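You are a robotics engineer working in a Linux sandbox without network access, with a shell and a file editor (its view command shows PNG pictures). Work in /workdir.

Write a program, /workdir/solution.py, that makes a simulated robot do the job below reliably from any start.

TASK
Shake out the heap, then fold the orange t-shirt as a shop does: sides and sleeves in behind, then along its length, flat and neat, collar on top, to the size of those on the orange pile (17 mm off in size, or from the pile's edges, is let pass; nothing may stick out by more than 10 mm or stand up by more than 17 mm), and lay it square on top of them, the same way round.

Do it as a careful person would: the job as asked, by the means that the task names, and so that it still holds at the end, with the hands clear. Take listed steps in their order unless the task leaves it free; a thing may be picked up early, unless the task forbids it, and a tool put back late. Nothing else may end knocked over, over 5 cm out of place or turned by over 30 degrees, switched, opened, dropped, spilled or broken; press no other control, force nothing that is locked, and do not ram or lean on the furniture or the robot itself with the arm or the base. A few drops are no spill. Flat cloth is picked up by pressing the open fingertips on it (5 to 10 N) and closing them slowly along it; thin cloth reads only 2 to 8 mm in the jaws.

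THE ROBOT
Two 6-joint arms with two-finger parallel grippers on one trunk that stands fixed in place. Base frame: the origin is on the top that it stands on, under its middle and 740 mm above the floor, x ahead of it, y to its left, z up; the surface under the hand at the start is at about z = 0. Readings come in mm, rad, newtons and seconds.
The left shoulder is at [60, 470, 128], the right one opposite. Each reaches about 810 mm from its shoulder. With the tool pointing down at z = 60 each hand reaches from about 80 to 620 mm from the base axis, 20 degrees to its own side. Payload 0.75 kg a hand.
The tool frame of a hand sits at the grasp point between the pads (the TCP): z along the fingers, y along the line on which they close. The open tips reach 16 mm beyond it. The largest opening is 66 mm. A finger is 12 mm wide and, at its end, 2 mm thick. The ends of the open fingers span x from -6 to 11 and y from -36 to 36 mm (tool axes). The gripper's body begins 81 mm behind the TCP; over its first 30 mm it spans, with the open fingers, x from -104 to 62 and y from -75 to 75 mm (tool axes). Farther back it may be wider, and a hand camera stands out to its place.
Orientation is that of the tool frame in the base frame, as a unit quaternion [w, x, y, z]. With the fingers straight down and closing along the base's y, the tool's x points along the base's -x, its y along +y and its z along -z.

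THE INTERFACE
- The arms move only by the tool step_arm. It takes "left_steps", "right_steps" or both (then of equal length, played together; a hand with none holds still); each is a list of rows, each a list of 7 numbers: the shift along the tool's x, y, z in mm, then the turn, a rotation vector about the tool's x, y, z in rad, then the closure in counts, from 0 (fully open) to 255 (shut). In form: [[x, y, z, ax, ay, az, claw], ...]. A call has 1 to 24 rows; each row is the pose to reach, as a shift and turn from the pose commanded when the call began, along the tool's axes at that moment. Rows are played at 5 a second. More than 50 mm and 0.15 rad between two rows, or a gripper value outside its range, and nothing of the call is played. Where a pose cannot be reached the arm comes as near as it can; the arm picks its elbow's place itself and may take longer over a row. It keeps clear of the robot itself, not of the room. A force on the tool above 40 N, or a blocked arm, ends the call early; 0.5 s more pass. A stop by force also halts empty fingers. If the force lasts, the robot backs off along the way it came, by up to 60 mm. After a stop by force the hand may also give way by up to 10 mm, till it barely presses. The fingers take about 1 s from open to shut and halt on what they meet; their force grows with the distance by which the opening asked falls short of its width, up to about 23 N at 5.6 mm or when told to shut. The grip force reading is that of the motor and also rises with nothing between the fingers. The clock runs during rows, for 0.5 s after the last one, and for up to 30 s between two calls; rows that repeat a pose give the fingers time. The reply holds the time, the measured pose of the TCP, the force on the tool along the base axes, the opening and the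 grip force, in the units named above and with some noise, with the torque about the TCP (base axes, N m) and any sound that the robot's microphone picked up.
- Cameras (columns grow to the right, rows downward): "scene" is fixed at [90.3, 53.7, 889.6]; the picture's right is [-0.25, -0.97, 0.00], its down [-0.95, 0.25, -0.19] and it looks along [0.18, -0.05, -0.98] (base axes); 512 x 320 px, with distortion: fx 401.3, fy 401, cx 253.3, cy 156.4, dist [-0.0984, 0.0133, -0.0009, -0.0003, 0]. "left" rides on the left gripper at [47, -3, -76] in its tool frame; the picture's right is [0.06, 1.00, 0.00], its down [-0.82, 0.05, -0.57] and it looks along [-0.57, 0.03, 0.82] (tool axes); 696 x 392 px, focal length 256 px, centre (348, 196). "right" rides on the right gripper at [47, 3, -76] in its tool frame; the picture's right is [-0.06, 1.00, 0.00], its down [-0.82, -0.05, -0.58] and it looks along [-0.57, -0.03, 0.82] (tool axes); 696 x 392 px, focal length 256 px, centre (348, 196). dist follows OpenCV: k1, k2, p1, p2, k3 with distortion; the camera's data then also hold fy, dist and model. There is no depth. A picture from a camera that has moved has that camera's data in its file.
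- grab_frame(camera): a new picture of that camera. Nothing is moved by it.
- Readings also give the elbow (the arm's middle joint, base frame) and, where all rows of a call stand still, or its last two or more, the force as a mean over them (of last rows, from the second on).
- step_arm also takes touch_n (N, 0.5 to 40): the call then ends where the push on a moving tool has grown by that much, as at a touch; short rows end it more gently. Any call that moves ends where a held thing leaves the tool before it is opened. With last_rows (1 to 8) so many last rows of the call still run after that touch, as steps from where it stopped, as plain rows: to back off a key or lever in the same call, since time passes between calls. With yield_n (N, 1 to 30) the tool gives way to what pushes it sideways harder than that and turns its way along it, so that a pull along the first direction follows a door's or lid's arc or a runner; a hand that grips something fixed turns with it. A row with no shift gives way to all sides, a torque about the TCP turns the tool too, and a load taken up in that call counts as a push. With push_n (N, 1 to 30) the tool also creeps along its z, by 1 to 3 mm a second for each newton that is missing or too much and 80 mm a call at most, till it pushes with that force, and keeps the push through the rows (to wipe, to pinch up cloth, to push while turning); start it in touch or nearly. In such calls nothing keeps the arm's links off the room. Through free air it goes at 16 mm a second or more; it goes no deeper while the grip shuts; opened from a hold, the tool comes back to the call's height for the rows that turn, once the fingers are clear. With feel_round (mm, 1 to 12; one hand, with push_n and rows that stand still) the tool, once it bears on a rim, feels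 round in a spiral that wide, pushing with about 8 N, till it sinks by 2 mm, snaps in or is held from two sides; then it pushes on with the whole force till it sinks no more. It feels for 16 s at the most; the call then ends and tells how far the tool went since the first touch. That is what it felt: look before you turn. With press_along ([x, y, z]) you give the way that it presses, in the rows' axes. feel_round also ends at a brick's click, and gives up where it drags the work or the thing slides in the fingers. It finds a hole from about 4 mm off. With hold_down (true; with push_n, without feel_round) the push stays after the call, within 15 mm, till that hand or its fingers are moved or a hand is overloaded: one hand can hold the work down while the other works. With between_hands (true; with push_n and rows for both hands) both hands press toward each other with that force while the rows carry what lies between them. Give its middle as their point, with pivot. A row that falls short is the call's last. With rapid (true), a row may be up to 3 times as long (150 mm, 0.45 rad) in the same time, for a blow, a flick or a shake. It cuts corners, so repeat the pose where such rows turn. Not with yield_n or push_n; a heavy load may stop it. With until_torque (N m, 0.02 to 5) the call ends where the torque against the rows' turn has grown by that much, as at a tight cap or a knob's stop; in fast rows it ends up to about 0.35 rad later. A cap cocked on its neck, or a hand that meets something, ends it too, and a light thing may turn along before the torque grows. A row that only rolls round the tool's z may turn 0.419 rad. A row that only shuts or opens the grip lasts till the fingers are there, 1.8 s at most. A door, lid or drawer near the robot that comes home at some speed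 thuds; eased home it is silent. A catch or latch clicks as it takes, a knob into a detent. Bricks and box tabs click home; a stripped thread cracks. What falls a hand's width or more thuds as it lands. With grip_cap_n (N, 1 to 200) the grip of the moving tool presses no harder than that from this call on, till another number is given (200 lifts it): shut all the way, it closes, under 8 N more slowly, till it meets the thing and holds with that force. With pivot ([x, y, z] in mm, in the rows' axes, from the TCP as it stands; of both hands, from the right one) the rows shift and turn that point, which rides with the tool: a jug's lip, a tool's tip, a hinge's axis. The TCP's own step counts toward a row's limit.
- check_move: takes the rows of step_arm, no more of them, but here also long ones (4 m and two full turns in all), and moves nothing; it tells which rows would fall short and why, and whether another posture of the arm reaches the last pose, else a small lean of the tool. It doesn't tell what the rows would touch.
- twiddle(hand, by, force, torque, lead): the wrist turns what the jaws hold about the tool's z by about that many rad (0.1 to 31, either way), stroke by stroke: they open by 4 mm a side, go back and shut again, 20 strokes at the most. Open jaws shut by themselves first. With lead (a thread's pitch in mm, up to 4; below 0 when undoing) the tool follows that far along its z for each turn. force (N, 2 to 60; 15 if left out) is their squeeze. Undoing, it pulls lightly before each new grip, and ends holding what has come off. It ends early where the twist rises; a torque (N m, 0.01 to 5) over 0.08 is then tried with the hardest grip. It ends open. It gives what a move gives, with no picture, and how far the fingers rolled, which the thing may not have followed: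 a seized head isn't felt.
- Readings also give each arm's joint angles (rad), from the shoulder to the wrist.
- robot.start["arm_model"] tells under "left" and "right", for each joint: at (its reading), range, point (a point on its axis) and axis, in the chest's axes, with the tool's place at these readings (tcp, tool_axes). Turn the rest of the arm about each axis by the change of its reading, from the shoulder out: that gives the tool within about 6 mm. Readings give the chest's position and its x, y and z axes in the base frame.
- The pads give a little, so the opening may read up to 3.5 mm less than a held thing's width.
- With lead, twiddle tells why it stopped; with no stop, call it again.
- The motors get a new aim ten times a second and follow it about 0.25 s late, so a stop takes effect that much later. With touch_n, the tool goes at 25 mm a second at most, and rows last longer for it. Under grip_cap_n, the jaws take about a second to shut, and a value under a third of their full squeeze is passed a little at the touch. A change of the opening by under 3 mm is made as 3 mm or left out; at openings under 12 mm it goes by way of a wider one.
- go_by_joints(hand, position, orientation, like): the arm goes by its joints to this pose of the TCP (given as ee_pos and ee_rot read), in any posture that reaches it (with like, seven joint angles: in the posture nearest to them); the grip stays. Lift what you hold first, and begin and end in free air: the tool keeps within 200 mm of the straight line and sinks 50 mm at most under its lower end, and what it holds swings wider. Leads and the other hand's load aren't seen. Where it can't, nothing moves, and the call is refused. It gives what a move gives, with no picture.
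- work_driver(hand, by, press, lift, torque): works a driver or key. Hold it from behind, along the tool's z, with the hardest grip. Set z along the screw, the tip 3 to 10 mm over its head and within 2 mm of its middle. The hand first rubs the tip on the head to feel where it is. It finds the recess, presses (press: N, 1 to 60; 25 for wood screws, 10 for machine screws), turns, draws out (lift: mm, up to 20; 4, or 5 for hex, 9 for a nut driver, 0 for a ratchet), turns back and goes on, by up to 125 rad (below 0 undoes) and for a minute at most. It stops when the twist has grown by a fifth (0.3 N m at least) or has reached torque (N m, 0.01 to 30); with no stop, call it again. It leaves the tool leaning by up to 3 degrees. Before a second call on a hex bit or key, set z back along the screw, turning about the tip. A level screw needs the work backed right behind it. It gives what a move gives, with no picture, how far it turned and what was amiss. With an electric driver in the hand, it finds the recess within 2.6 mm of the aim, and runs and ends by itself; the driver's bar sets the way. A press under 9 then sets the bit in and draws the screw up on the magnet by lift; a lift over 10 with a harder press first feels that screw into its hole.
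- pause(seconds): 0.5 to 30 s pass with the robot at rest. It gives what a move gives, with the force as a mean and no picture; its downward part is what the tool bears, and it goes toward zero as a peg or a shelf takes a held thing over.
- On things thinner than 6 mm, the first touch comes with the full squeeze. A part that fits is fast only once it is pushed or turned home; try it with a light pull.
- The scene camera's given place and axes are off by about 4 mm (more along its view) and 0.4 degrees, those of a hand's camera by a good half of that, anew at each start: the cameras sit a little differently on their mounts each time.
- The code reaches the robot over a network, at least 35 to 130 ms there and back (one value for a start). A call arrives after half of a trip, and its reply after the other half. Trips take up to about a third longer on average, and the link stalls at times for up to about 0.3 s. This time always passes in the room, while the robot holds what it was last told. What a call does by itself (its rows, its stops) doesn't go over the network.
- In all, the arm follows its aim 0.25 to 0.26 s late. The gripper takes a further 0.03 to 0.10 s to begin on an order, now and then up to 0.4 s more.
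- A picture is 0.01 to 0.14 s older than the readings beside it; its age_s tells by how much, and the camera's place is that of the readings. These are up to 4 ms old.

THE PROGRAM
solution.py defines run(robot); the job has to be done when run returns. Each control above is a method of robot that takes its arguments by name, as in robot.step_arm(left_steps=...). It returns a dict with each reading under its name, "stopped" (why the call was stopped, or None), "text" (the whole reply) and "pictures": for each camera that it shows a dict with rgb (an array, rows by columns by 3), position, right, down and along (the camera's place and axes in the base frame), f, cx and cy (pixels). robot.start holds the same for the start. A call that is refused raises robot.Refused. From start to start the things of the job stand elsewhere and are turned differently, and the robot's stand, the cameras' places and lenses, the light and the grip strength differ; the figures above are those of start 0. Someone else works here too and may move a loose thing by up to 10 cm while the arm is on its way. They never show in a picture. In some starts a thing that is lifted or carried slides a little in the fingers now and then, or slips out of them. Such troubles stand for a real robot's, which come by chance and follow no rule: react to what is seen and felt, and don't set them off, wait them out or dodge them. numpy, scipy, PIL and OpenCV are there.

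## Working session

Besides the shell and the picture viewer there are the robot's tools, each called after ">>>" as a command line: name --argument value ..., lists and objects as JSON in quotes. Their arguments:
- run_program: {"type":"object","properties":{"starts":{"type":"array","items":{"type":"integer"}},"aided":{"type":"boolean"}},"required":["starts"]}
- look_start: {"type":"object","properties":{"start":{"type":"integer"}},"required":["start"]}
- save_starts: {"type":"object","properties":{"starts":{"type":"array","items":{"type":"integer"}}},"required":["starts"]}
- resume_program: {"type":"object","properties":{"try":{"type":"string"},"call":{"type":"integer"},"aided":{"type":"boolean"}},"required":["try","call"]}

Start 0 reads:
time: 0.0
left_ee_pos: [331.0, 256.1, 242.3]
left_ee_rot: [-0.004, 0.0, 1.0, 0.004]
left_force: [-0.2, 0.1, 0.5]
left_wrist_torque: [0.02, 0.02, 0.02]
left_opening: 65.9
left_finger_force: 0.1
left_joint angles: [0.668, -0.04, 0.0, 1.571, 0.0, 1.621, 0.667]
left_elbow: [96.9, 440.9, 430.0]
right_ee_pos: [339.8, -100.3, 240.1]
right_ee_rot: [-0.004, -0.001, 1.0, -0.005]
right_force: [-1.3, -0.4, 0.6]
right_wrist_torque: [0.0, 0.02, 0.03]
right_opening: 65.9
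right_finger_force: 0.0
right_joint angles: [0.923, 0.4, 0.0, 0.972, 0.0, 1.782, 0.922]
right_elbow: [163.8, -333.0, 381.0]
chest position: [-0.1, -0.1, 128.0]
chest axes: [[1.0, 0.0004, 0.0], [-0.0004, 1.0, 0.0], [0.0, 0.0, 1.0]]
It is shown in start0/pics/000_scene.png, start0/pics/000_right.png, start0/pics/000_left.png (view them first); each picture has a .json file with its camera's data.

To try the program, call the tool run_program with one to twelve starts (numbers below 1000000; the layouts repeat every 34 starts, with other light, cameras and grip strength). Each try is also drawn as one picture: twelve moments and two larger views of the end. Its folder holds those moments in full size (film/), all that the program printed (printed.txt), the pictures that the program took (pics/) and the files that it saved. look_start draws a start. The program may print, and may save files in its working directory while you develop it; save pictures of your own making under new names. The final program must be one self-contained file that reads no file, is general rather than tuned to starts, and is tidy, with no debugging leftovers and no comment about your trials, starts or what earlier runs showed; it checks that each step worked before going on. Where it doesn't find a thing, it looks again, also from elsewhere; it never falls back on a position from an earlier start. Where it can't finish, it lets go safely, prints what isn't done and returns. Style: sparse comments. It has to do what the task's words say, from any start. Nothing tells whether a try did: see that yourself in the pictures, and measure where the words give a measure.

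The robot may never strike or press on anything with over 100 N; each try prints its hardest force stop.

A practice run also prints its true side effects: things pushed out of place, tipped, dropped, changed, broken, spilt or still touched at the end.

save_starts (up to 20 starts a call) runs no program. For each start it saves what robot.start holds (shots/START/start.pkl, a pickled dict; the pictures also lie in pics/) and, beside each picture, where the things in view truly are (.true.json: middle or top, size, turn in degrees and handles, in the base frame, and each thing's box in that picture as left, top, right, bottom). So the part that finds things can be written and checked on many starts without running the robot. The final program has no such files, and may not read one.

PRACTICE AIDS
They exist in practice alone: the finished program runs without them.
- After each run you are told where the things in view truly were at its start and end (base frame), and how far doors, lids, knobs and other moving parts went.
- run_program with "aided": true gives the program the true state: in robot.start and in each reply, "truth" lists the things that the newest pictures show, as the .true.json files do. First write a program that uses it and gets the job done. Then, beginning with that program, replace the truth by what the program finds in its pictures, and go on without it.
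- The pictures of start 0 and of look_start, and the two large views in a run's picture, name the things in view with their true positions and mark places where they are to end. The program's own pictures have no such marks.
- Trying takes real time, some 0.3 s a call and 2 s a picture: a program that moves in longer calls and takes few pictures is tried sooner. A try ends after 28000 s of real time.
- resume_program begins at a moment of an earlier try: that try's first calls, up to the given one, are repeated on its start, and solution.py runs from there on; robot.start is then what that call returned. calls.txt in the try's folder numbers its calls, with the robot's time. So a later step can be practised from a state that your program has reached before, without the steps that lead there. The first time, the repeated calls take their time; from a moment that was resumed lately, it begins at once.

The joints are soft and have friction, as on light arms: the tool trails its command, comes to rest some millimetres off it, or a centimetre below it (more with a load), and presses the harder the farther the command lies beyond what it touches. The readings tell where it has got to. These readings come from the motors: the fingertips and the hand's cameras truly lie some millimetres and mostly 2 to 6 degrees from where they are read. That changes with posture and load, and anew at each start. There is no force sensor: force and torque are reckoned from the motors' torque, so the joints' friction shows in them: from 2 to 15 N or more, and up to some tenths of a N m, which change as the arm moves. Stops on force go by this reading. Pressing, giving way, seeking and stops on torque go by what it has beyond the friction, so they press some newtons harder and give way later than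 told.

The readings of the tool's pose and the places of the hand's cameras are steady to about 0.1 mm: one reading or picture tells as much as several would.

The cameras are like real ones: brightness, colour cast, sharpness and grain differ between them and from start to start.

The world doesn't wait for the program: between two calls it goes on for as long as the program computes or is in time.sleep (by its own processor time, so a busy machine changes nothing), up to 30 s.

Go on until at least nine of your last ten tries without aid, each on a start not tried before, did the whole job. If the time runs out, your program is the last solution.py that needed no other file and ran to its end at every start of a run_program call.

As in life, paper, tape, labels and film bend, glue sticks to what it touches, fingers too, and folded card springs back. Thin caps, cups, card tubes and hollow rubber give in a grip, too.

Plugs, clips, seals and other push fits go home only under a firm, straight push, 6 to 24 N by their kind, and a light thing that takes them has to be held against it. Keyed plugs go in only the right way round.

```bash
cd /workdir && ls -laR . | head -50 && cat start0/pics/*.json && nproc && free -g && python3 -V && pip list 2>/dev/null
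```

```text
.:
total 16
drwxr-xr-x  4 agent agent 4096 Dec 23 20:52 .
drwxr-xr-x 22 root  root  4096 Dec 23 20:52 ..
drwxr-xr-x  2 agent agent 4096 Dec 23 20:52 pics
drwxr-xr-x  3 agent agent 4096 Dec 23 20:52 start0

./pics:
total 8
drwxr-xr-x 2 agent agent 4096 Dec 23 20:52 .
drwxr-xr-x 4 agent agent 4096 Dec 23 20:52 ..

./start0:
total 12
drwxr-xr-x 3 agent agent 4096 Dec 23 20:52 .
drwxr-xr-x 4 agent agent 4096 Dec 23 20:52 ..
drwxr-xr-x 2 agent agent 4096 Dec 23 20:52 pics

./start0/pics:
total 784
drwxr-xr-x 2 agent agent   4096 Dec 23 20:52 .
drwxr-xr-x 3 agent agent   4096 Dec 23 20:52 ..
-rw-r--r-- 1 agent agent    195 Jan  1  1970 000_left.json
-rw-r--r-- 1 agent agent 257190 Jan  1  1970 000_left.png
-rw-r--r-- 1 agent agent    197 Jan  1  1970 000_right.json
-rw-r--r-- 1 agent agent 314396 Jan  1  1970 000_right.png
-rw-r--r-- 1 agent agent    273 Jan  1  1970 000_scene.json
-rw-r--r-- 1 agent agent 204862 Jan  1  1970 000_scene.png
{"position": [283.7, 253.0, 319.2], "right": [-0.0602, 0.9982, 0.0068], "down": [0.8206, 0.0456, 0.5696], "along": [0.5683, 0.0399, -0.8218], "f": 255.9, "cx": 348.0, "cy": 196.0, "age_s": 0.037}{"position": [293.1, -96.8, 316.4], "right": [0.0584, 0.9982, -0.0109], "down": [0.8203, -0.0418, 0.5704], "along": [0.5689, -0.0423, -0.8213], "f": 255.9, "cx": 348.0, "cy": 196.0, "age_s": 0.055}{"position": [90.3, 53.7, 889.6], "right": [-0.2534, -0.9673, 0.0], "down": [-0.9503, 0.249, -0.1872], "along": [0.1811, -0.0474, -0.9823], "f": 401.3, "cx": 253.3, "cy": 156.4, "fy": 401.0, "dist": [-0.0984, 0.0133, -0.0009, -0.0003, 0], "model": "radial", "age_s": 0.045}2
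               total        used        free      shared  buff/cache   available
Mem:               3           0           3           0           0           3
Swap:              0           0           0
Python 3.13.15
```

View /workdir/start0/pics/000_scene.png

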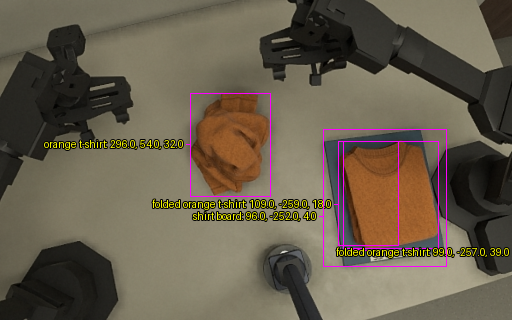

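View /workdir/start0/pics/000_left.png

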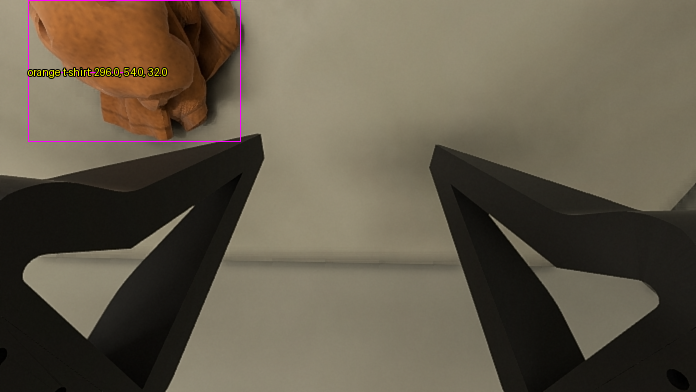

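View /workdir/start0/pics/000_right.png

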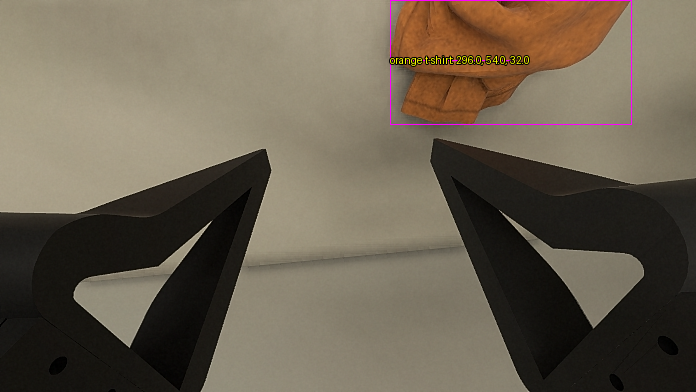

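>>> save_starts --starts '[0,1,2,3,4,5,6,7,8,9,10,11,12,13,14,15,16,17,18,19]'

```text
shots/0: start.pkl, pics/000_scene.true.json, pics/000_right.true.json, pics/000_left.true.json
shots/1: start.pkl, pics/000_scene.true.json, pics/000_right.true.json, pics/000_left.true.json
shots/2: start.pkl, pics/000_scene.true.json, pics/000_right.true.json, pics/000_left.true.json
shots/3: start.pkl, pics/000_scene.true.json, pics/000_right.true.json, pics/000_left.true.json
shots/4: start.pkl, pics/000_scene.true.json, pics/000_right.true.json, pics/000_left.true.json
shots/5: start.pkl, pics/000_scene.true.json, pics/000_right.true.json, pics/000_left.true.json
shots/6: start.pkl, pics/000_scene.true.json, pics/000_right.true.json, pics/000_left.true.json
shots/7: start.pkl, pics/000_scene.true.json, pics/000_right.true.json, pics/000_left.true.json
shots/8: start.pkl, pics/000_scene.true.json, pics/000_right.true.json, pics/000_left.true.json
shots/9: start.pkl, pics/000_scene.true.json, pics/000_right.true.json, pics/000_left.true.json
shots/10: start.pkl, pics/000_scene.true.json, pics/000_right.true.json, pics/000_left.true.json
shots/11: start.pkl, pics/000_scene.true.json, pics/000_right.true.json, pics/000_left.true.json
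shots/12: start.pkl, pics/000_scene.true.json, pics/000_right.true.json, pics/000_left.true.json
shots/13: start.pkl, pics/000_scene.true.json, pics/000_right.true.json, pics/000_left.true.json
shots/14: start.pkl, pics/000_scene.true.json, pics/000_right.true.json, pics/000_left.true.json
shots/15: start.pkl, pics/000_scene.true.json, pics/000_right.true.json, pics/000_left.true.json
shots/16: start.pkl, pics/000_scene.true.json, pics/000_right.true.json, pics/000_left.true.json
shots/17: start.pkl, pics/000_scene.true.json, pics/000_right.true.json, pics/000_left.true.json
shots/18: start.pkl, pics/000_scene.true.json, pics/000_right.true.json, pics/000_left.true.json
shots/19: start.pkl, pics/000_scene.true.json, pics/000_right.true.json, pics/000_left.true.json
```

>>> look_start --start 1

```text
time: 0.0
left_ee_pos: [352.7, 324.5, 242.2]
left_ee_rot: [-0.004, 0.001, 1.0, 0.003]
left_force: [-0.2, -0.9, 0.4]
left_wrist_torque: [0.05, 0.02, 0.02]
left_opening: 66.0
left_finger_force: 0.0
left_joint angles: [0.463, -0.101, 0.0, 1.639, -0.002, 1.613, 0.459]
left_elbow: [86.1, 456.9, 431.9]
right_ee_pos: [395.7, -470.1, 204.4]
right_ee_rot: [-0.005, 0.0, 1.0, -0.001]
right_force: [0.6, -0.5, 0.0]
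right_wrist_torque: [0.01, 0.0, 0.0]
right_opening: 66.0
right_finger_force: 0.2
right_joint angles: [0.002, -0.068, 0.0, 1.728, -0.002, 1.491, 0.0]
right_elbow: [98.9, -470.0, 431.0]
chest position: [0.0, 0.1, 128.0]
chest axes: [[1.0, 0.0, 0.0], [0.0, 1.0, 0.0], [0.0, 0.0, 1.0]]
pictures: runs/002_start1/pics/000_scene.png, runs/002_start1/pics/000_right.png, runs/002_start1/pics/000_left.png
```

>>> save_starts --starts '[20,21,22,23,24,25,26,27,28,29,30,31,32,33,34,35]'

```text
shots/20: start.pkl, pics/000_scene.true.json, pics/000_right.true.json, pics/000_left.true.json
shots/21: start.pkl, pics/000_scene.true.json, pics/000_right.true.json, pics/000_left.true.json
shots/22: start.pkl, pics/000_scene.true.json, pics/000_right.true.json, pics/000_left.true.json
shots/23: start.pkl, pics/000_scene.true.json, pics/000_right.true.json, pics/000_left.true.json
shots/24: start.pkl, pics/000_scene.true.json, pics/000_right.true.json, pics/000_left.true.json
shots/25: start.pkl, pics/000_scene.true.json, pics/000_right.true.json, pics/000_left.true.json
shots/26: start.pkl, pics/000_scene.true.json, pics/000_right.true.json, pics/000_left.true.json
shots/27: start.pkl, pics/000_scene.true.json, pics/000_right.true.json, pics/000_left.true.json
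shots/28: start.pkl, pics/000_scene.true.json, pics/000_right.true.json, pics/000_left.true.json
shots/29: start.pkl, pics/000_scene.true.json, pics/000_right.true.json, pics/000_left.true.json
shots/30: start.pkl, pics/000_scene.true.json, pics/000_right.true.json, pics/000_left.true.json
shots/31: start.pkl, pics/000_scene.true.json, pics/000_right.true.json, pics/000_left.true.json
shots/32: start.pkl, pics/000_scene.true.json, pics/000_right.true.json, pics/000_left.true.json
shots/33: start.pkl, pics/000_scene.true.json, pics/000_right.true.json, pics/000_left.true.json
shots/34: start.pkl, pics/000_scene.true.json, pics/000_right.true.json, pics/000_left.true.json
shots/35: start.pkl, pics/000_scene.true.json, pics/000_right.true.json, pics/000_left.true.json
```

```bash
cd /workdir && cat shots/0/pics/000_scene.true.json; echo; cat shots/1/pics/000_scene.true.json; echo; python3 -c "
import pickle,pprint
d=pickle.load(open('shots/0/start.pkl','rb'))
for k,v in d.items():
    if k=='pictures':
        for c,p in v.items(): print(c,{a:(b.shape if a=='rgb' else b) for a,b in p.items()})
    else: print(k,v)
"; python3 -c "
import numpy,scipy,cv2,PIL;print(numpy.__version__,scipy.__version__,cv2.__version__,PIL.__version__)"; which gcc g++ cc; python3 -c "import matplotlib"; python3 -c "import torch"; python3 -c "import mujoco"; ls runs/*
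```

```text
{"time_s": 0.0, "things": [{"name": "orange t-shirt", "centre": [296.0, 54.0, 32.0], "corners": [[183.0, 58.0, 4.0], [388.0, -34.0, 9.0], [405.0, 55.0, 2.0], [190.0, 115.0, 3.0]], "top_z": 111.0, "own_corners": [[225.0, 17.0, 1.0], [288.0, 54.0, 1.0], [382.0, -17.0, 1.0], [214.0, 101.0, 1.0]], "lies_open": 0.21, "neck": [382.0, 68.0, 5.0], "box": [190, 93, 270, 196]}, {"name": "folded orange t-shirt", "centre": [99.0, -257.0, 39.0], "size": [189.0, 229.0, 21.0], "yaw": -95.0, "tilt": 0, "foot_top_z": [29.0, 50.0], "box": [343, 141, 438, 248]}, {"name": "folded orange t-shirt", "centre": [109.0, -259.0, 18.0], "size": [189.0, 229.0, 21.0], "yaw": -98.0, "tilt": 0, "foot_top_z": [6.0, 30.0], "box": [338, 141, 398, 245]}, {"name": "shirt board", "centre": [96.0, -252.0, 4.0], "size": [230.0, 280.0, 8.0], "yaw": -97.0, "tilt": 0, "foot_top_z": [0.0, 8.0], "box": [323, 129, 446, 266]}]}
{"time_s": 0.0, "things": [{"name": "orange t-shirt", "centre": [114.0, 34.0, 32.0], "corners": [[197.0, -43.0, 4.0], [101.0, 161.0, 9.0], [30.0, 104.0, 2.0], [154.0, -82.0, 3.0]], "top_z": 111.0, "own_corners": [[191.0, 16.0, 1.0], [119.0, 29.0, 1.0], [94.0, 143.0, 1.0], [145.0, -56.0, 1.0]], "lies_open": 0.21, "neck": [39.0, 80.0, 5.0], "box": [178, 163, 243, 217]}, {"name": "folded orange t-shirt", "centre": [345.0, 298.0, 39.0], "size": [189.0, 229.0, 21.0], "yaw": 71.0, "tilt": 0, "foot_top_z": [29.0, 50.0], "box": [105, 104, 161, 168]}, {"name": "folded orange t-shirt", "centre": [335.0, 295.0, 18.0], "size": [189.0, 229.0, 21.0], "yaw": 69.0, "tilt": 0, "foot_top_z": [6.0, 30.0], "box": [107, 115, 164, 171]}, {"name": "shirt board", "centre": [346.0, 292.0, 4.0], "size": [230.0, 280.0, 8.0], "yaw": 70.0, "tilt": 0, "foot_top_z": [0.0, 8.0], "box": [99, 95, 177, 181]}]}
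stopped None
text time: 0.0
left_ee_pos: [331.0, 256.1, 242.3]
left_ee_rot: [-0.004, 0.0, 1.0, 0.004]
left_force: [-0.2, 0.1, 0.5]
left_wrist_torque: [0.02, 0.02, 0.02]
left_opening: 65.9
left_finger_force: 0.1
left_joint angles: [0.668, -0.04, 0.0, 1.571, 0.0, 1.621, 0.667]
left_elbow: [96.9, 440.9, 430.0]
right_ee_pos: [339.8, -100.3, 240.1]
right_ee_rot: [-0.004, -0.001, 1.0, -0.005]
right_force: [-1.3, -0.4, 0.6]
right_wrist_torque: [0.0, 0.02, 0.03]
right_opening: 65.9
right_finger_force: 0.0
right_joint angles: [0.923, 0.4, 0.0, 0.972, 0.0, 1.782, 0.922]
right_elbow: [163.8, -333.0, 381.0]
chest position: [-0.1, -0.1, 128.0]
chest axes: [[1.0, 0.0004, 0.0], [-0.0004, 1.0, 0.0], [0.0, 0.0, 1.0]]
time 0.0
left_ee_pos [331.0, 256.1, 242.3]
left_ee_rot [-0.004, 0.0, 1.0, 0.004]
left_force [-0.2, 0.1, 0.5]
left_wrist_torque [0.02, 0.02, 0.02]
left_opening 65.9
left_finger_force 0.1
left_joint angles [0.668, -0.04, 0.0, 1.571, 0.0, 1.621, 0.667]
left_elbow [96.9, 440.9, 430.0]
right_ee_pos [339.8, -100.3, 240.1]
right_ee_rot [-0.004, -0.001, 1.0, -0.005]
right_force [-1.3, -0.4, 0.6]
right_wrist_torque [0.0, 0.02, 0.03]
right_opening 65.9
right_finger_force 0.0
right_joint angles [0.923, 0.4, 0.0, 0.972, 0.0, 1.782, 0.922]
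right_elbow [163.8, -333.0, 381.0]
chest position [-0.1, -0.1, 128.0]
chest axes [[1.0, 0.0004, 0.0], [-0.0004, 1.0, 0.0], [0.0, 0.0, 1.0]]
scene {'position': array([ 90.3,  53.7, 889.6]), 'right': array([-0.2534, -0.9673,  0.    ]), 'down': array([-0.9503,  0.249 , -0.1872]), 'along': array([ 0.1811, -0.0474, -0.9823]), 'f': 401.3, 'cx': 253.3, 'cy': 156.4, 'fy': 401.0, 'dist': array([-0.0984,  0.0133, -0.0009, -0.0003,  0.    ]), 'model': 'radial', 'age_s': 0.045, 'rgb': (320, 512, 3)}
right {'position': array([293.1, -96.8, 316.4]), 'right': array([ 0.0584,  0.9982, -0.0109]), 'down': array([ 0.8203, -0.0418,  0.5704]), 'along': array([ 0.5689, -0.0423, -0.8213]), 'f': 255.9, 'cx': 348.0, 'cy': 196.0, 'age_s': 0.055, 'rgb': (392, 696, 3)}
left {'position': array([283.7, 253. , 319.2]), 'right': array([-0.0602,  0.9982,  0.0068]), 'down': array([0.8206, 0.0456, 0.5696]), 'along': array([ 0.5683,  0.0399, -0.8218]), 'f': 255.9, 'cx': 348.0, 'cy': 196.0, 'age_s': 0.037, 'rgb': (392, 696, 3)}
arm_model {'left': {'at': [0.66794, -0.03979, 0.0, 1.5708, 0.0, 1.62124, 0.66724], 'range': [[-3.05433, 3.05433], [-1.81514, 1.22173], [0.0, 0.0], [0.03491, 3.10669], [-3.05433, 3.05433], [-1.8326, 2.19911], [-3.05433, 3.05433]], 'point': [[60.0, 470.0, -48.0], [60.0, 470.0, 0.0], [60.0, 470.0, 0.0], [97.4, 440.5, 302.2], [254.3, 316.7, 310.1], [332.7, 254.9, 314.1], [331.8, 255.6, 209.3]], 'axis': [[0.0, 0.0, -1.0], [0.6194, 0.7851, 0.0], [0.0, 0.0, 0.0], [0.6194, 0.7851, 0.0], [-0.7845, 0.6189, -0.0397], [0.6194, 0.7851, 0.0001], [0.0083, -0.0067, 0.9999]], 'slides': [False, False, False, False, False, False, False], 'tcp': [331.1, 256.2, 114.3], 'tool_axes': [[-1.0, -0.0001, 0.0075], [-0.0001, 1.0, 0.0067], [-0.0075, 0.0067, -0.9999]]}, 'right': {'at': [0.92345, 0.40038, 0.0, 0.97285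, 0.0, 1.78111, 0.92171], 'range': [[-3.05433, 3.05433], [-1.81514, 1.22173], [0.0, 0.0], [0.03491, 3.10669], [-3.05433, 3.05433], [-1.8326, 2.19911], [-3.05433, 3.05433]], 'point': [[60.0, -470.0, -48.0], [60.0, -470.0, 0.0], [60.0, -470.0, 0.0], [163.6, -333.0, 253.1], [281.9, -176.6, 292.3], [341.0, -98.3, 312.0], [340.2, -99.4, 207.2]], 'axis': [[0.0, 0.0, 1.0], [-0.7976, 0.6031, 0.0], [0.0, 0.0, 0.0], [-0.7976, 0.6031, 0.0], [0.5914, 0.7821, 0.1963], [-0.7976, 0.6031, 0.0], [-0.0078, -0.0102, -0.9999]], 'slides': [False, False, False, False, False, False, False], 'tcp': [339.6, -100.4, 112.2], 'tool_axes': [[-1.0, -0.0009, 0.007], [-0.001, 0.9999, -0.0102], [-0.007, -0.0102, -0.9999]]}}
2.3.5 1.16.1 4.12.0 12.3.0
picswhich: no gcc in (/usr/local/sbin:/usr/local/bin:/usr/sbin:/usr/bin:/sbin:/bin)
which: no g++ in (/usr/local/sbin:/usr/local/bin:/usr/sbin:/usr/bin:/sbin:/bin)
which: no cc in (/usr/local/sbin:/usr/local/bin:/usr/sbin:/usr/bin:/sbin:/bin)
Traceback (most recent call last):
  File "<string>", line 1, in <module>
    import matplotlib
ModuleNotFoundError: No module named 'matplotlib'
Traceback (most recent call last):
  File "<string>", line 1, in <module>
    import torch
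ModuleNotFoundError: No module named 'torch'
```

```bash
cd /workdir && python3 -c "import mujoco; print(mujoco.__version__)"; python3 -c "
import importlib.metadata as m
print(sorted((d.metadata['Name'],d.version) for d in m.distributions()))"
mkdir -p tools view; cat > tools/mont.py <<'E'
import cv2,numpy as np,sys
def mont(ims,cols,out,labels=None,scale=1):
    ims=[cv2.resize(i,None,fx=scale,fy=scale,interpolation=cv2.INTER_AREA if scale<1 else cv2.INTER_CUBIC) if scale!=1 else i.copy() for i in ims]
    h=max(i.shape[0] for i in ims);w=max(i.shape[1] for i in ims)
    rows=(len(ims)+cols-1)//cols
    M=np.zeros((rows*h,cols*w,3),np.uint8)
    for k,i in enumerate(ims):
        if labels: cv2.putText(i,str(labels[k]),(4,14),0,0.45,(0,255,255),1,cv2.LINE_AA)
        M[k//cols*h:k//cols*h+i.shape[0],k%cols*w:k%cols*w+i.shape[1]]=i
    cv2.imwrite(out,M)
if __name__=='__main__':
    out=sys.argv[1];cols=int(sys.argv[2]);sc=float(sys.argv[3]);fs=sys.argv[4:]
    mont([cv2.imread(f) for f in fs],cols,out,['/'.join(f.split('/')[-3:]).replace('pics/','') for f in fs],sc)
E
python3 tools/mont.py view/a.png 4 0.9 $(for i in $(seq 0 15); do echo shots/$i/pics/000_scene.png; done)
python3 tools/mont.py view/b.png 4 0.9 $(for i in $(seq 16 35); do echo shots/$i/pics/000_scene.png; done)
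python3 - <<'E'
import json,pickle,numpy as np
for s in range(36):
    t=json.load(open(f'shots/{s}/pics/000_scene.true.json'))['things']
    d=pickle.load(open(f'shots/{s}/start.pkl','rb'))
    c=d['pictures']['scene']
    print(s,c['position'],c['along'],c['f'],[(x['name'][:8],x['centre'],x.get('size'),x.get('yaw'),x.get('lies_open')) for x in t])
E
```

```text
3.10.0
[('PyOpenGL', '3.1.10'), ('absl-py', '2.2.2'), ('etils', '1.12.0'), ('fsspec', '2024.12.0'), ('glfw', '2.10.0'), ('importlib_resources', '6.4.4'), ('mujoco', '3.10.0'), ('numpy', '2.3.5'), ('opencv-python-headless', '4.12.0.88'), ('pillow', '12.3.0'), ('scipy', '1.16.1'), ('typing_extensions', '4.15.0'), ('zipp', '3.21.0')]
0 [ 90.3  53.7 889.6] [ 0.1811 -0.0474 -0.9823] 401.3 [('orange t', [296.0, 54.0, 32.0], None, None, 0.21), ('folded o', [99.0, -257.0, 39.0], [189.0, 229.0, 21.0], -95.0, None), ('folded o', [109.0, -259.0, 18.0], [189.0, 229.0, 21.0], -98.0, None), ('shirt bo', [96.0, -252.0, 4.0], [230.0, 280.0, 8.0], -97.0, None)]
1 [ 8.0000e-01 -9.5700e+01  1.4694e+03] [ 0.1536 -0.02   -0.9879] 401.3 [('orange t', [114.0, 34.0, 32.0], None, None, 0.21), ('folded o', [345.0, 298.0, 39.0], [189.0, 229.0, 21.0], 71.0, None), ('folded o', [335.0, 295.0, 18.0], [189.0, 229.0, 21.0], 69.0, None), ('shirt bo', [346.0, 292.0, 4.0], [230.0, 280.0, 8.0], 70.0, None)]
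2 [ 113.5  -49.3 1088. ] [ 0.1962  0.0434 -0.9796] 336.3 [('orange t', [260.0, 128.0, 32.0], None, None, 0.21)]
3 [ 24.8  84.5 843.1] [ 0.3995 -0.017  -0.9166] 401.3 [('orange t', [389.0, 28.0, 32.0], None, None, 0.21), ('folded o', [150.0, -202.0, 39.0], [189.0, 229.0, 21.0], -83.0, None), ('folded o', [162.0, -193.0, 18.0], [189.0, 229.0, 21.0], -85.0, None), ('shirt bo', [147.0, -198.0, 4.0], [230.0, 280.0, 8.0], -84.0, None)]
4 [  35.1 -120.9  885.6] [ 0.1952  0.2313 -0.9531] 394.5 [('orange t', [225.0, 64.0, 32.0], None, None, 0.21), ('folded o', [-7.0, -217.0, 39.0], [189.0, 229.0, 21.0], -73.0, None), ('folded o', [2.0, -206.0, 18.0], [189.0, 229.0, 21.0], -75.0, None)]
5 [ 21.   34.5 939.3] [ 0.1818 -0.0802 -0.9801] 301.5 [('orange t', [167.0, -41.0, 32.0], None, None, 0.21), ('folded o', [341.0, 236.0, 39.0], [189.0, 229.0, 21.0], 116.0, None), ('folded o', [334.0, 231.0, 18.0], [189.0, 229.0, 21.0], 113.0, None), ('shirt bo', [346.0, 233.0, 4.0], [230.0, 280.0, 8.0], 114.0, None)]
6 [-101.  -100.5  876. ] [ 0.3298  0.1818 -0.9264] 336.6 [('orange t', [151.0, 83.0, 32.0], None, None, 0.21), ('folded o', [314.0, 333.0, 39.0], [189.0, 229.0, 21.0], 85.0, None), ('folded o', [304.0, 335.0, 18.0], [189.0, 229.0, 21.0], 82.0, None), ('shirt bo', [317.0, 329.0, 4.0], [230.0, 280.0, 8.0], 84.0, None)]
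7 [  56.9   26.6 1136.6] [ 0.2368 -0.0364 -0.9709] 300.5 [('orange t', [65.0, -168.0, 32.0], None, None, 0.21), ('folded o', [315.0, 154.0, 39.0], [189.0, 229.0, 21.0], 83.0, None), ('folded o', [305.0, 157.0, 18.0], [189.0, 229.0, 21.0], 81.0, None), ('shirt bo', [317.0, 149.0, 4.0], [230.0, 280.0, 8.0], 82.0, None)]
8 [ 94.4  70.3 978.4] [ 0.1988 -0.0111 -0.98  ] 263.0 [('orange t', [235.0, 5.0, 32.0], None, None, 0.21)]
9 [-2.000e-01  8.430e+01  8.376e+02] [ 0.3592  0.05   -0.9319] 401.3 [('orange t', [351.0, 128.0, 32.0], None, None, 0.21), ('folded o', [78.0, -217.0, 39.0], [189.0, 229.0, 21.0], -91.0, None), ('folded o', [88.0, -215.0, 18.0], [189.0, 229.0, 21.0], -94.0, None), ('shirt bo', [75.0, -213.0, 4.0], [230.0, 280.0, 8.0], -92.0, None)]
10 [  6.7  -6.1 828.9] [ 0.4187  0.1122 -0.9012] 401.3 [('orange t', [407.0, 89.0, 32.0], None, None, 0.2), ('folded o', [120.0, -252.0, 39.0], [189.0, 229.0, 21.0], -94.0, None), ('folded o', [130.0, -253.0, 18.0], [189.0, 229.0, 21.0], -96.0, None), ('shirt bo', [118.0, -247.0, 4.0], [230.0, 280.0, 8.0], -95.0, None)]
11 [ 62.8  43.7 848.3] [ 0.3403 -0.0126 -0.9402] 401.3 [('orange t', [365.0, 75.0, 32.0], None, None, 0.2), ('folded o', [181.0, -209.0, 39.0], [189.0, 229.0, 21.0], -94.0, None), ('folded o', [191.0, -210.0, 18.0], [189.0, 229.0, 21.0], -97.0, None), ('shirt bo', [178.0, -204.0, 4.0], [230.0, 280.0, 8.0], -95.0, None)]
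12 [ 132.2   -3.5 1132.3] [ 0.1486  0.119  -0.9817] 311.5 [('orange t', [171.0, -88.0, 32.0], None, None, 0.21), ('folded o', [321.0, 254.0, 39.0], [189.0, 229.0, 21.0], 95.0, None), ('folded o', [309.0, 246.0, 18.0], [189.0, 229.0, 21.0], 93.0, None), ('shirt bo', [325.0, 249.0, 4.0], [230.0, 280.0, 8.0], 94.0, None)]
13 [ 21.3   2.2 935.2] [ 0.1123 -0.0975 -0.9889] 296.7 [('orange t', [189.0, -71.0, 32.0], None, None, 0.21), ('folded o', [324.0, 267.0, 39.0], [189.0, 229.0, 21.0], 101.0, None), ('folded o', [313.0, 255.0, 18.0], [189.0, 229.0, 21.0], 99.0, None), ('shirt bo', [327.0, 263.0, 4.0], [230.0, 280.0, 8.0], 100.0, None)]
14 [305.3  62.3 881.5] [-0.0912 -0.0604 -0.994 ] 401.3 [('orange t', [393.0, 85.0, 32.0], None, None, 0.21), ('folded o', [190.0, -245.0, 39.0], [189.0, 229.0, 21.0], -82.0, None), ('folded o', [202.0, -235.0, 18.0], [189.0, 229.0, 21.0], -85.0, None), ('shirt bo', [187.0, -241.0, 4.0], [230.0, 280.0, 8.0], -83.0, None)]
15 [-146.5    3.5 1084.7] [ 0.3798  0.0115 -0.925 ] 397.1 [('orange t', [56.0, -200.0, 32.0], None, None, 0.21), ('folded o', [252.0, 191.0, 39.0], [189.0, 229.0, 21.0], 107.0, None), ('folded o', [242.0, 180.0, 18.0], [189.0, 229.0, 21.0], 104.0, None), ('shirt bo', [256.0, 187.0, 4.0], [230.0, 280.0, 8.0], 106.0, None)]
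16 [-56.8 -53.7 943.7] [ 0.4061 -0.1003 -0.9083] 401.3 [('orange t', [344.0, 26.0, 32.0], None, None, 0.21), ('folded o', [89.0, -270.0, 39.0], [189.0, 229.0, 21.0], -96.0, None)]
17 [ 76.7 -98.6 836.4] [ 0.3398  0.1846 -0.9222] 401.3 [('orange t', [349.0, 67.0, 32.0], None, None, 0.21), ('folded o', [164.0, -238.0, 39.0], [189.0, 229.0, 21.0], -116.0, None), ('folded o', [173.0, -233.0, 18.0], [189.0, 229.0, 21.0], -118.0, None), ('shirt bo', [164.0, -232.0, 4.0], [230.0, 280.0, 8.0], -117.0, None)]
18 [ 29.6 138.4 919.6] [ 0.1497 -0.0294 -0.9883] 401.3 [('orange t', [197.0, 24.0, 32.0], None, None, 0.2), ('folded o', [-3.0, -210.0, 39.0], [189.0, 229.0, 21.0], -84.0, None), ('folded o', [9.0, -201.0, 18.0], [189.0, 229.0, 21.0], -86.0, None), ('shirt bo', [-6.0, -206.0, 4.0], [230.0, 280.0, 8.0], -85.0, None)]
19 [-11.3 -28.8 866.7] [ 0.2938  0.1429 -0.9451] 370.8 [('orange t', [263.0, 126.0, 32.0], None, None, 0.2), ('folded o', [6.0, -219.0, 39.0], [189.0, 229.0, 21.0], -81.0, None), ('folded o', [17.0, -208.0, 18.0], [189.0, 229.0, 21.0], -84.0, None), ('shirt bo', [2.0, -215.0, 4.0], [230.0, 280.0, 8.0], -82.0, None)]
20 [  14.4  -26.5 1096.6] [ 0.286   0.0298 -0.9578] 269.2 [('orange t', [176.0, 81.0, 32.0], None, None, 0.21), ('folded o', [351.0, 309.0, 39.0], [189.0, 229.0, 21.0], 92.0, None), ('folded o', [341.0, 304.0, 18.0], [189.0, 229.0, 21.0], 89.0, None), ('shirt bo', [354.0, 304.0, 4.0], [230.0, 280.0, 8.0], 90.0, None)]
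21 [  35.6 -143.6 1097.7] [ 0.2784  0.0237 -0.9602] 268.5 [('orange t', [126.0, 95.0, 32.0], None, None, 0.21), ('folded o', [309.0, 376.0, 39.0], [189.0, 229.0, 21.0], 110.0, None), ('folded o', [301.0, 367.0, 18.0], [189.0, 229.0, 21.0], 108.0, None), ('shirt bo', [314.0, 373.0, 4.0], [230.0, 280.0, 8.0], 109.0, None)]
22 [  -8.3  128.5 1095.2] [ 0.2528 -0.0142 -0.9674] 371.7 [('orange t', [110.0, -161.0, 32.0], None, None, 0.21), ('folded o', [331.0, 136.0, 39.0], [189.0, 229.0, 21.0], 77.0, None), ('folded o', [322.0, 137.0, 18.0], [189.0, 229.0, 21.0], 74.0, None), ('shirt bo', [333.0, 131.0, 4.0], [230.0, 280.0, 8.0], 76.0, None)]
23 [ 10.5 258.2 881.1] [ 0.231  -0.3768 -0.8971] 401.3 [('orange t', [233.0, 14.0, 32.0], None, None, 0.21)]
24 [ 4.0000e-01 -5.5400e+01  1.1856e+03] [ 0.2412  0.0127 -0.9704] 330.7 [('orange t', [156.0, 54.0, 32.0], None, None, 0.21)]
25 [  93.1 -173.9  874.9] [ 0.0805  0.3637 -0.928 ] 401.3 [('orange t', [206.0, 87.0, 32.0], None, None, 0.21)]
26 [-150.7  237.7 1348.3] [ 0.3735 -0.197  -0.9065] 401.3 [('orange t', [283.0, 175.0, 32.0], None, None, 0.21)]
27 [ -18.6 -107.9  886. ] [ 0.2849  0.2327 -0.9299] 347.3 [('orange t', [205.0, 22.0, 32.0], None, None, 0.21)]
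28 [-42.2 103.4 966. ] [ 0.2007  0.0268 -0.9793] 370.1 [('orange t', [91.0, 105.0, 32.0], None, None, 0.21), ('folded o', [351.0, 392.0, 39.0], [189.0, 229.0, 21.0], 96.0, None), ('folded o', [339.0, 384.0, 18.0], [189.0, 229.0, 21.0], 93.0, None), ('shirt bo', [354.0, 388.0, 4.0], [230.0, 280.0, 8.0], 95.0, None)]
29 [ 65.8 141.5 899.9] [ 0.1422 -0.0284 -0.9894] 401.3 [('orange t', [234.0, 143.0, 32.0], None, None, 0.21), ('folded o', [46.0, -238.0, 39.0], [189.0, 229.0, 21.0], -82.0, None), ('folded o', [58.0, -227.0, 18.0], [189.0, 229.0, 21.0], -84.0, None), ('shirt bo', [43.0, -234.0, 4.0], [230.0, 280.0, 8.0], -83.0, None)]
30 [-42.4 -29.3 951.2] [ 0.2601  0.1709 -0.9503] 284.1 [('orange t', [166.0, 14.0, 32.0], None, None, 0.21), ('folded o', [327.0, 384.0, 39.0], [189.0, 229.0, 21.0], 89.0, None), ('folded o', [317.0, 382.0, 18.0], [189.0, 229.0, 21.0], 86.0, None), ('shirt bo', [330.0, 379.0, 4.0], [230.0, 280.0, 8.0], 88.0, None)]
31 [171.7 133.2 868.5] [ 0.1672 -0.2244 -0.96  ] 401.3 [('orange t', [377.0, 81.0, 32.0], None, None, 0.21), ('folded o', [199.0, -219.0, 39.0], [189.0, 229.0, 21.0], -71.0, None), ('folded o', [207.0, -209.0, 18.0], [189.0, 229.0, 21.0], -74.0, None), ('shirt bo', [194.0, -215.0, 4.0], [230.0, 280.0, 8.0], -72.0, None)]
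32 [ -32.6    5.6 1101.4] [ 0.2772  0.0168 -0.9607] 398.5 [('orange t', [81.0, -203.0, 32.0], None, None, 0.21), ('folded o', [351.0, 156.0, 39.0], [189.0, 229.0, 21.0], 65.0, None), ('folded o', [342.0, 152.0, 18.0], [189.0, 229.0, 21.0], 63.0, None), ('shirt bo', [352.0, 151.0, 4.0], [230.0, 280.0, 8.0], 64.0, None)]
33 [-22.2 207.7 897. ] [ 0.295  -0.1108 -0.949 ] 401.3 [('orange t', [199.0, 62.0, 32.0], None, None, 0.21), ('folded o', [-23.0, -249.0, 39.0], [189.0, 229.0, 21.0], -87.0, None), ('folded o', [-12.0, -244.0, 18.0], [189.0, 229.0, 21.0], -89.0, None)]
34 [  49.6 -168.6  813.3] [ 0.2784  0.3463 -0.8959] 401.3 [('orange t', [296.0, 54.0, 32.0], None, None, 0.21), ('folded o', [99.0, -257.0, 39.0], [189.0, 229.0, 21.0], -95.0, None), ('folded o', [109.0, -259.0, 18.0], [189.0, 229.0, 21.0], -98.0, None), ('shirt bo', [96.0, -252.0, 4.0], [230.0, 280.0, 8.0], -97.0, None)]
35 [  63.9 -147.9 1083.2] [ 0.2524  0.0827 -0.9641] 272.3 [('orange t', [114.0, 34.0, 32.0], None, None, 0.21), ('folded o', [345.0, 298.0, 39.0], [189.0, 229.0, 21.0], 71.0, None), ('folded o', [335.0, 295.0, 18.0], [189.0, 229.0, 21.0], 69.0, None), ('shirt bo', [346.0, 292.0, 4.0], [230.0, 280.0, 8.0], 70.0, None)]
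```

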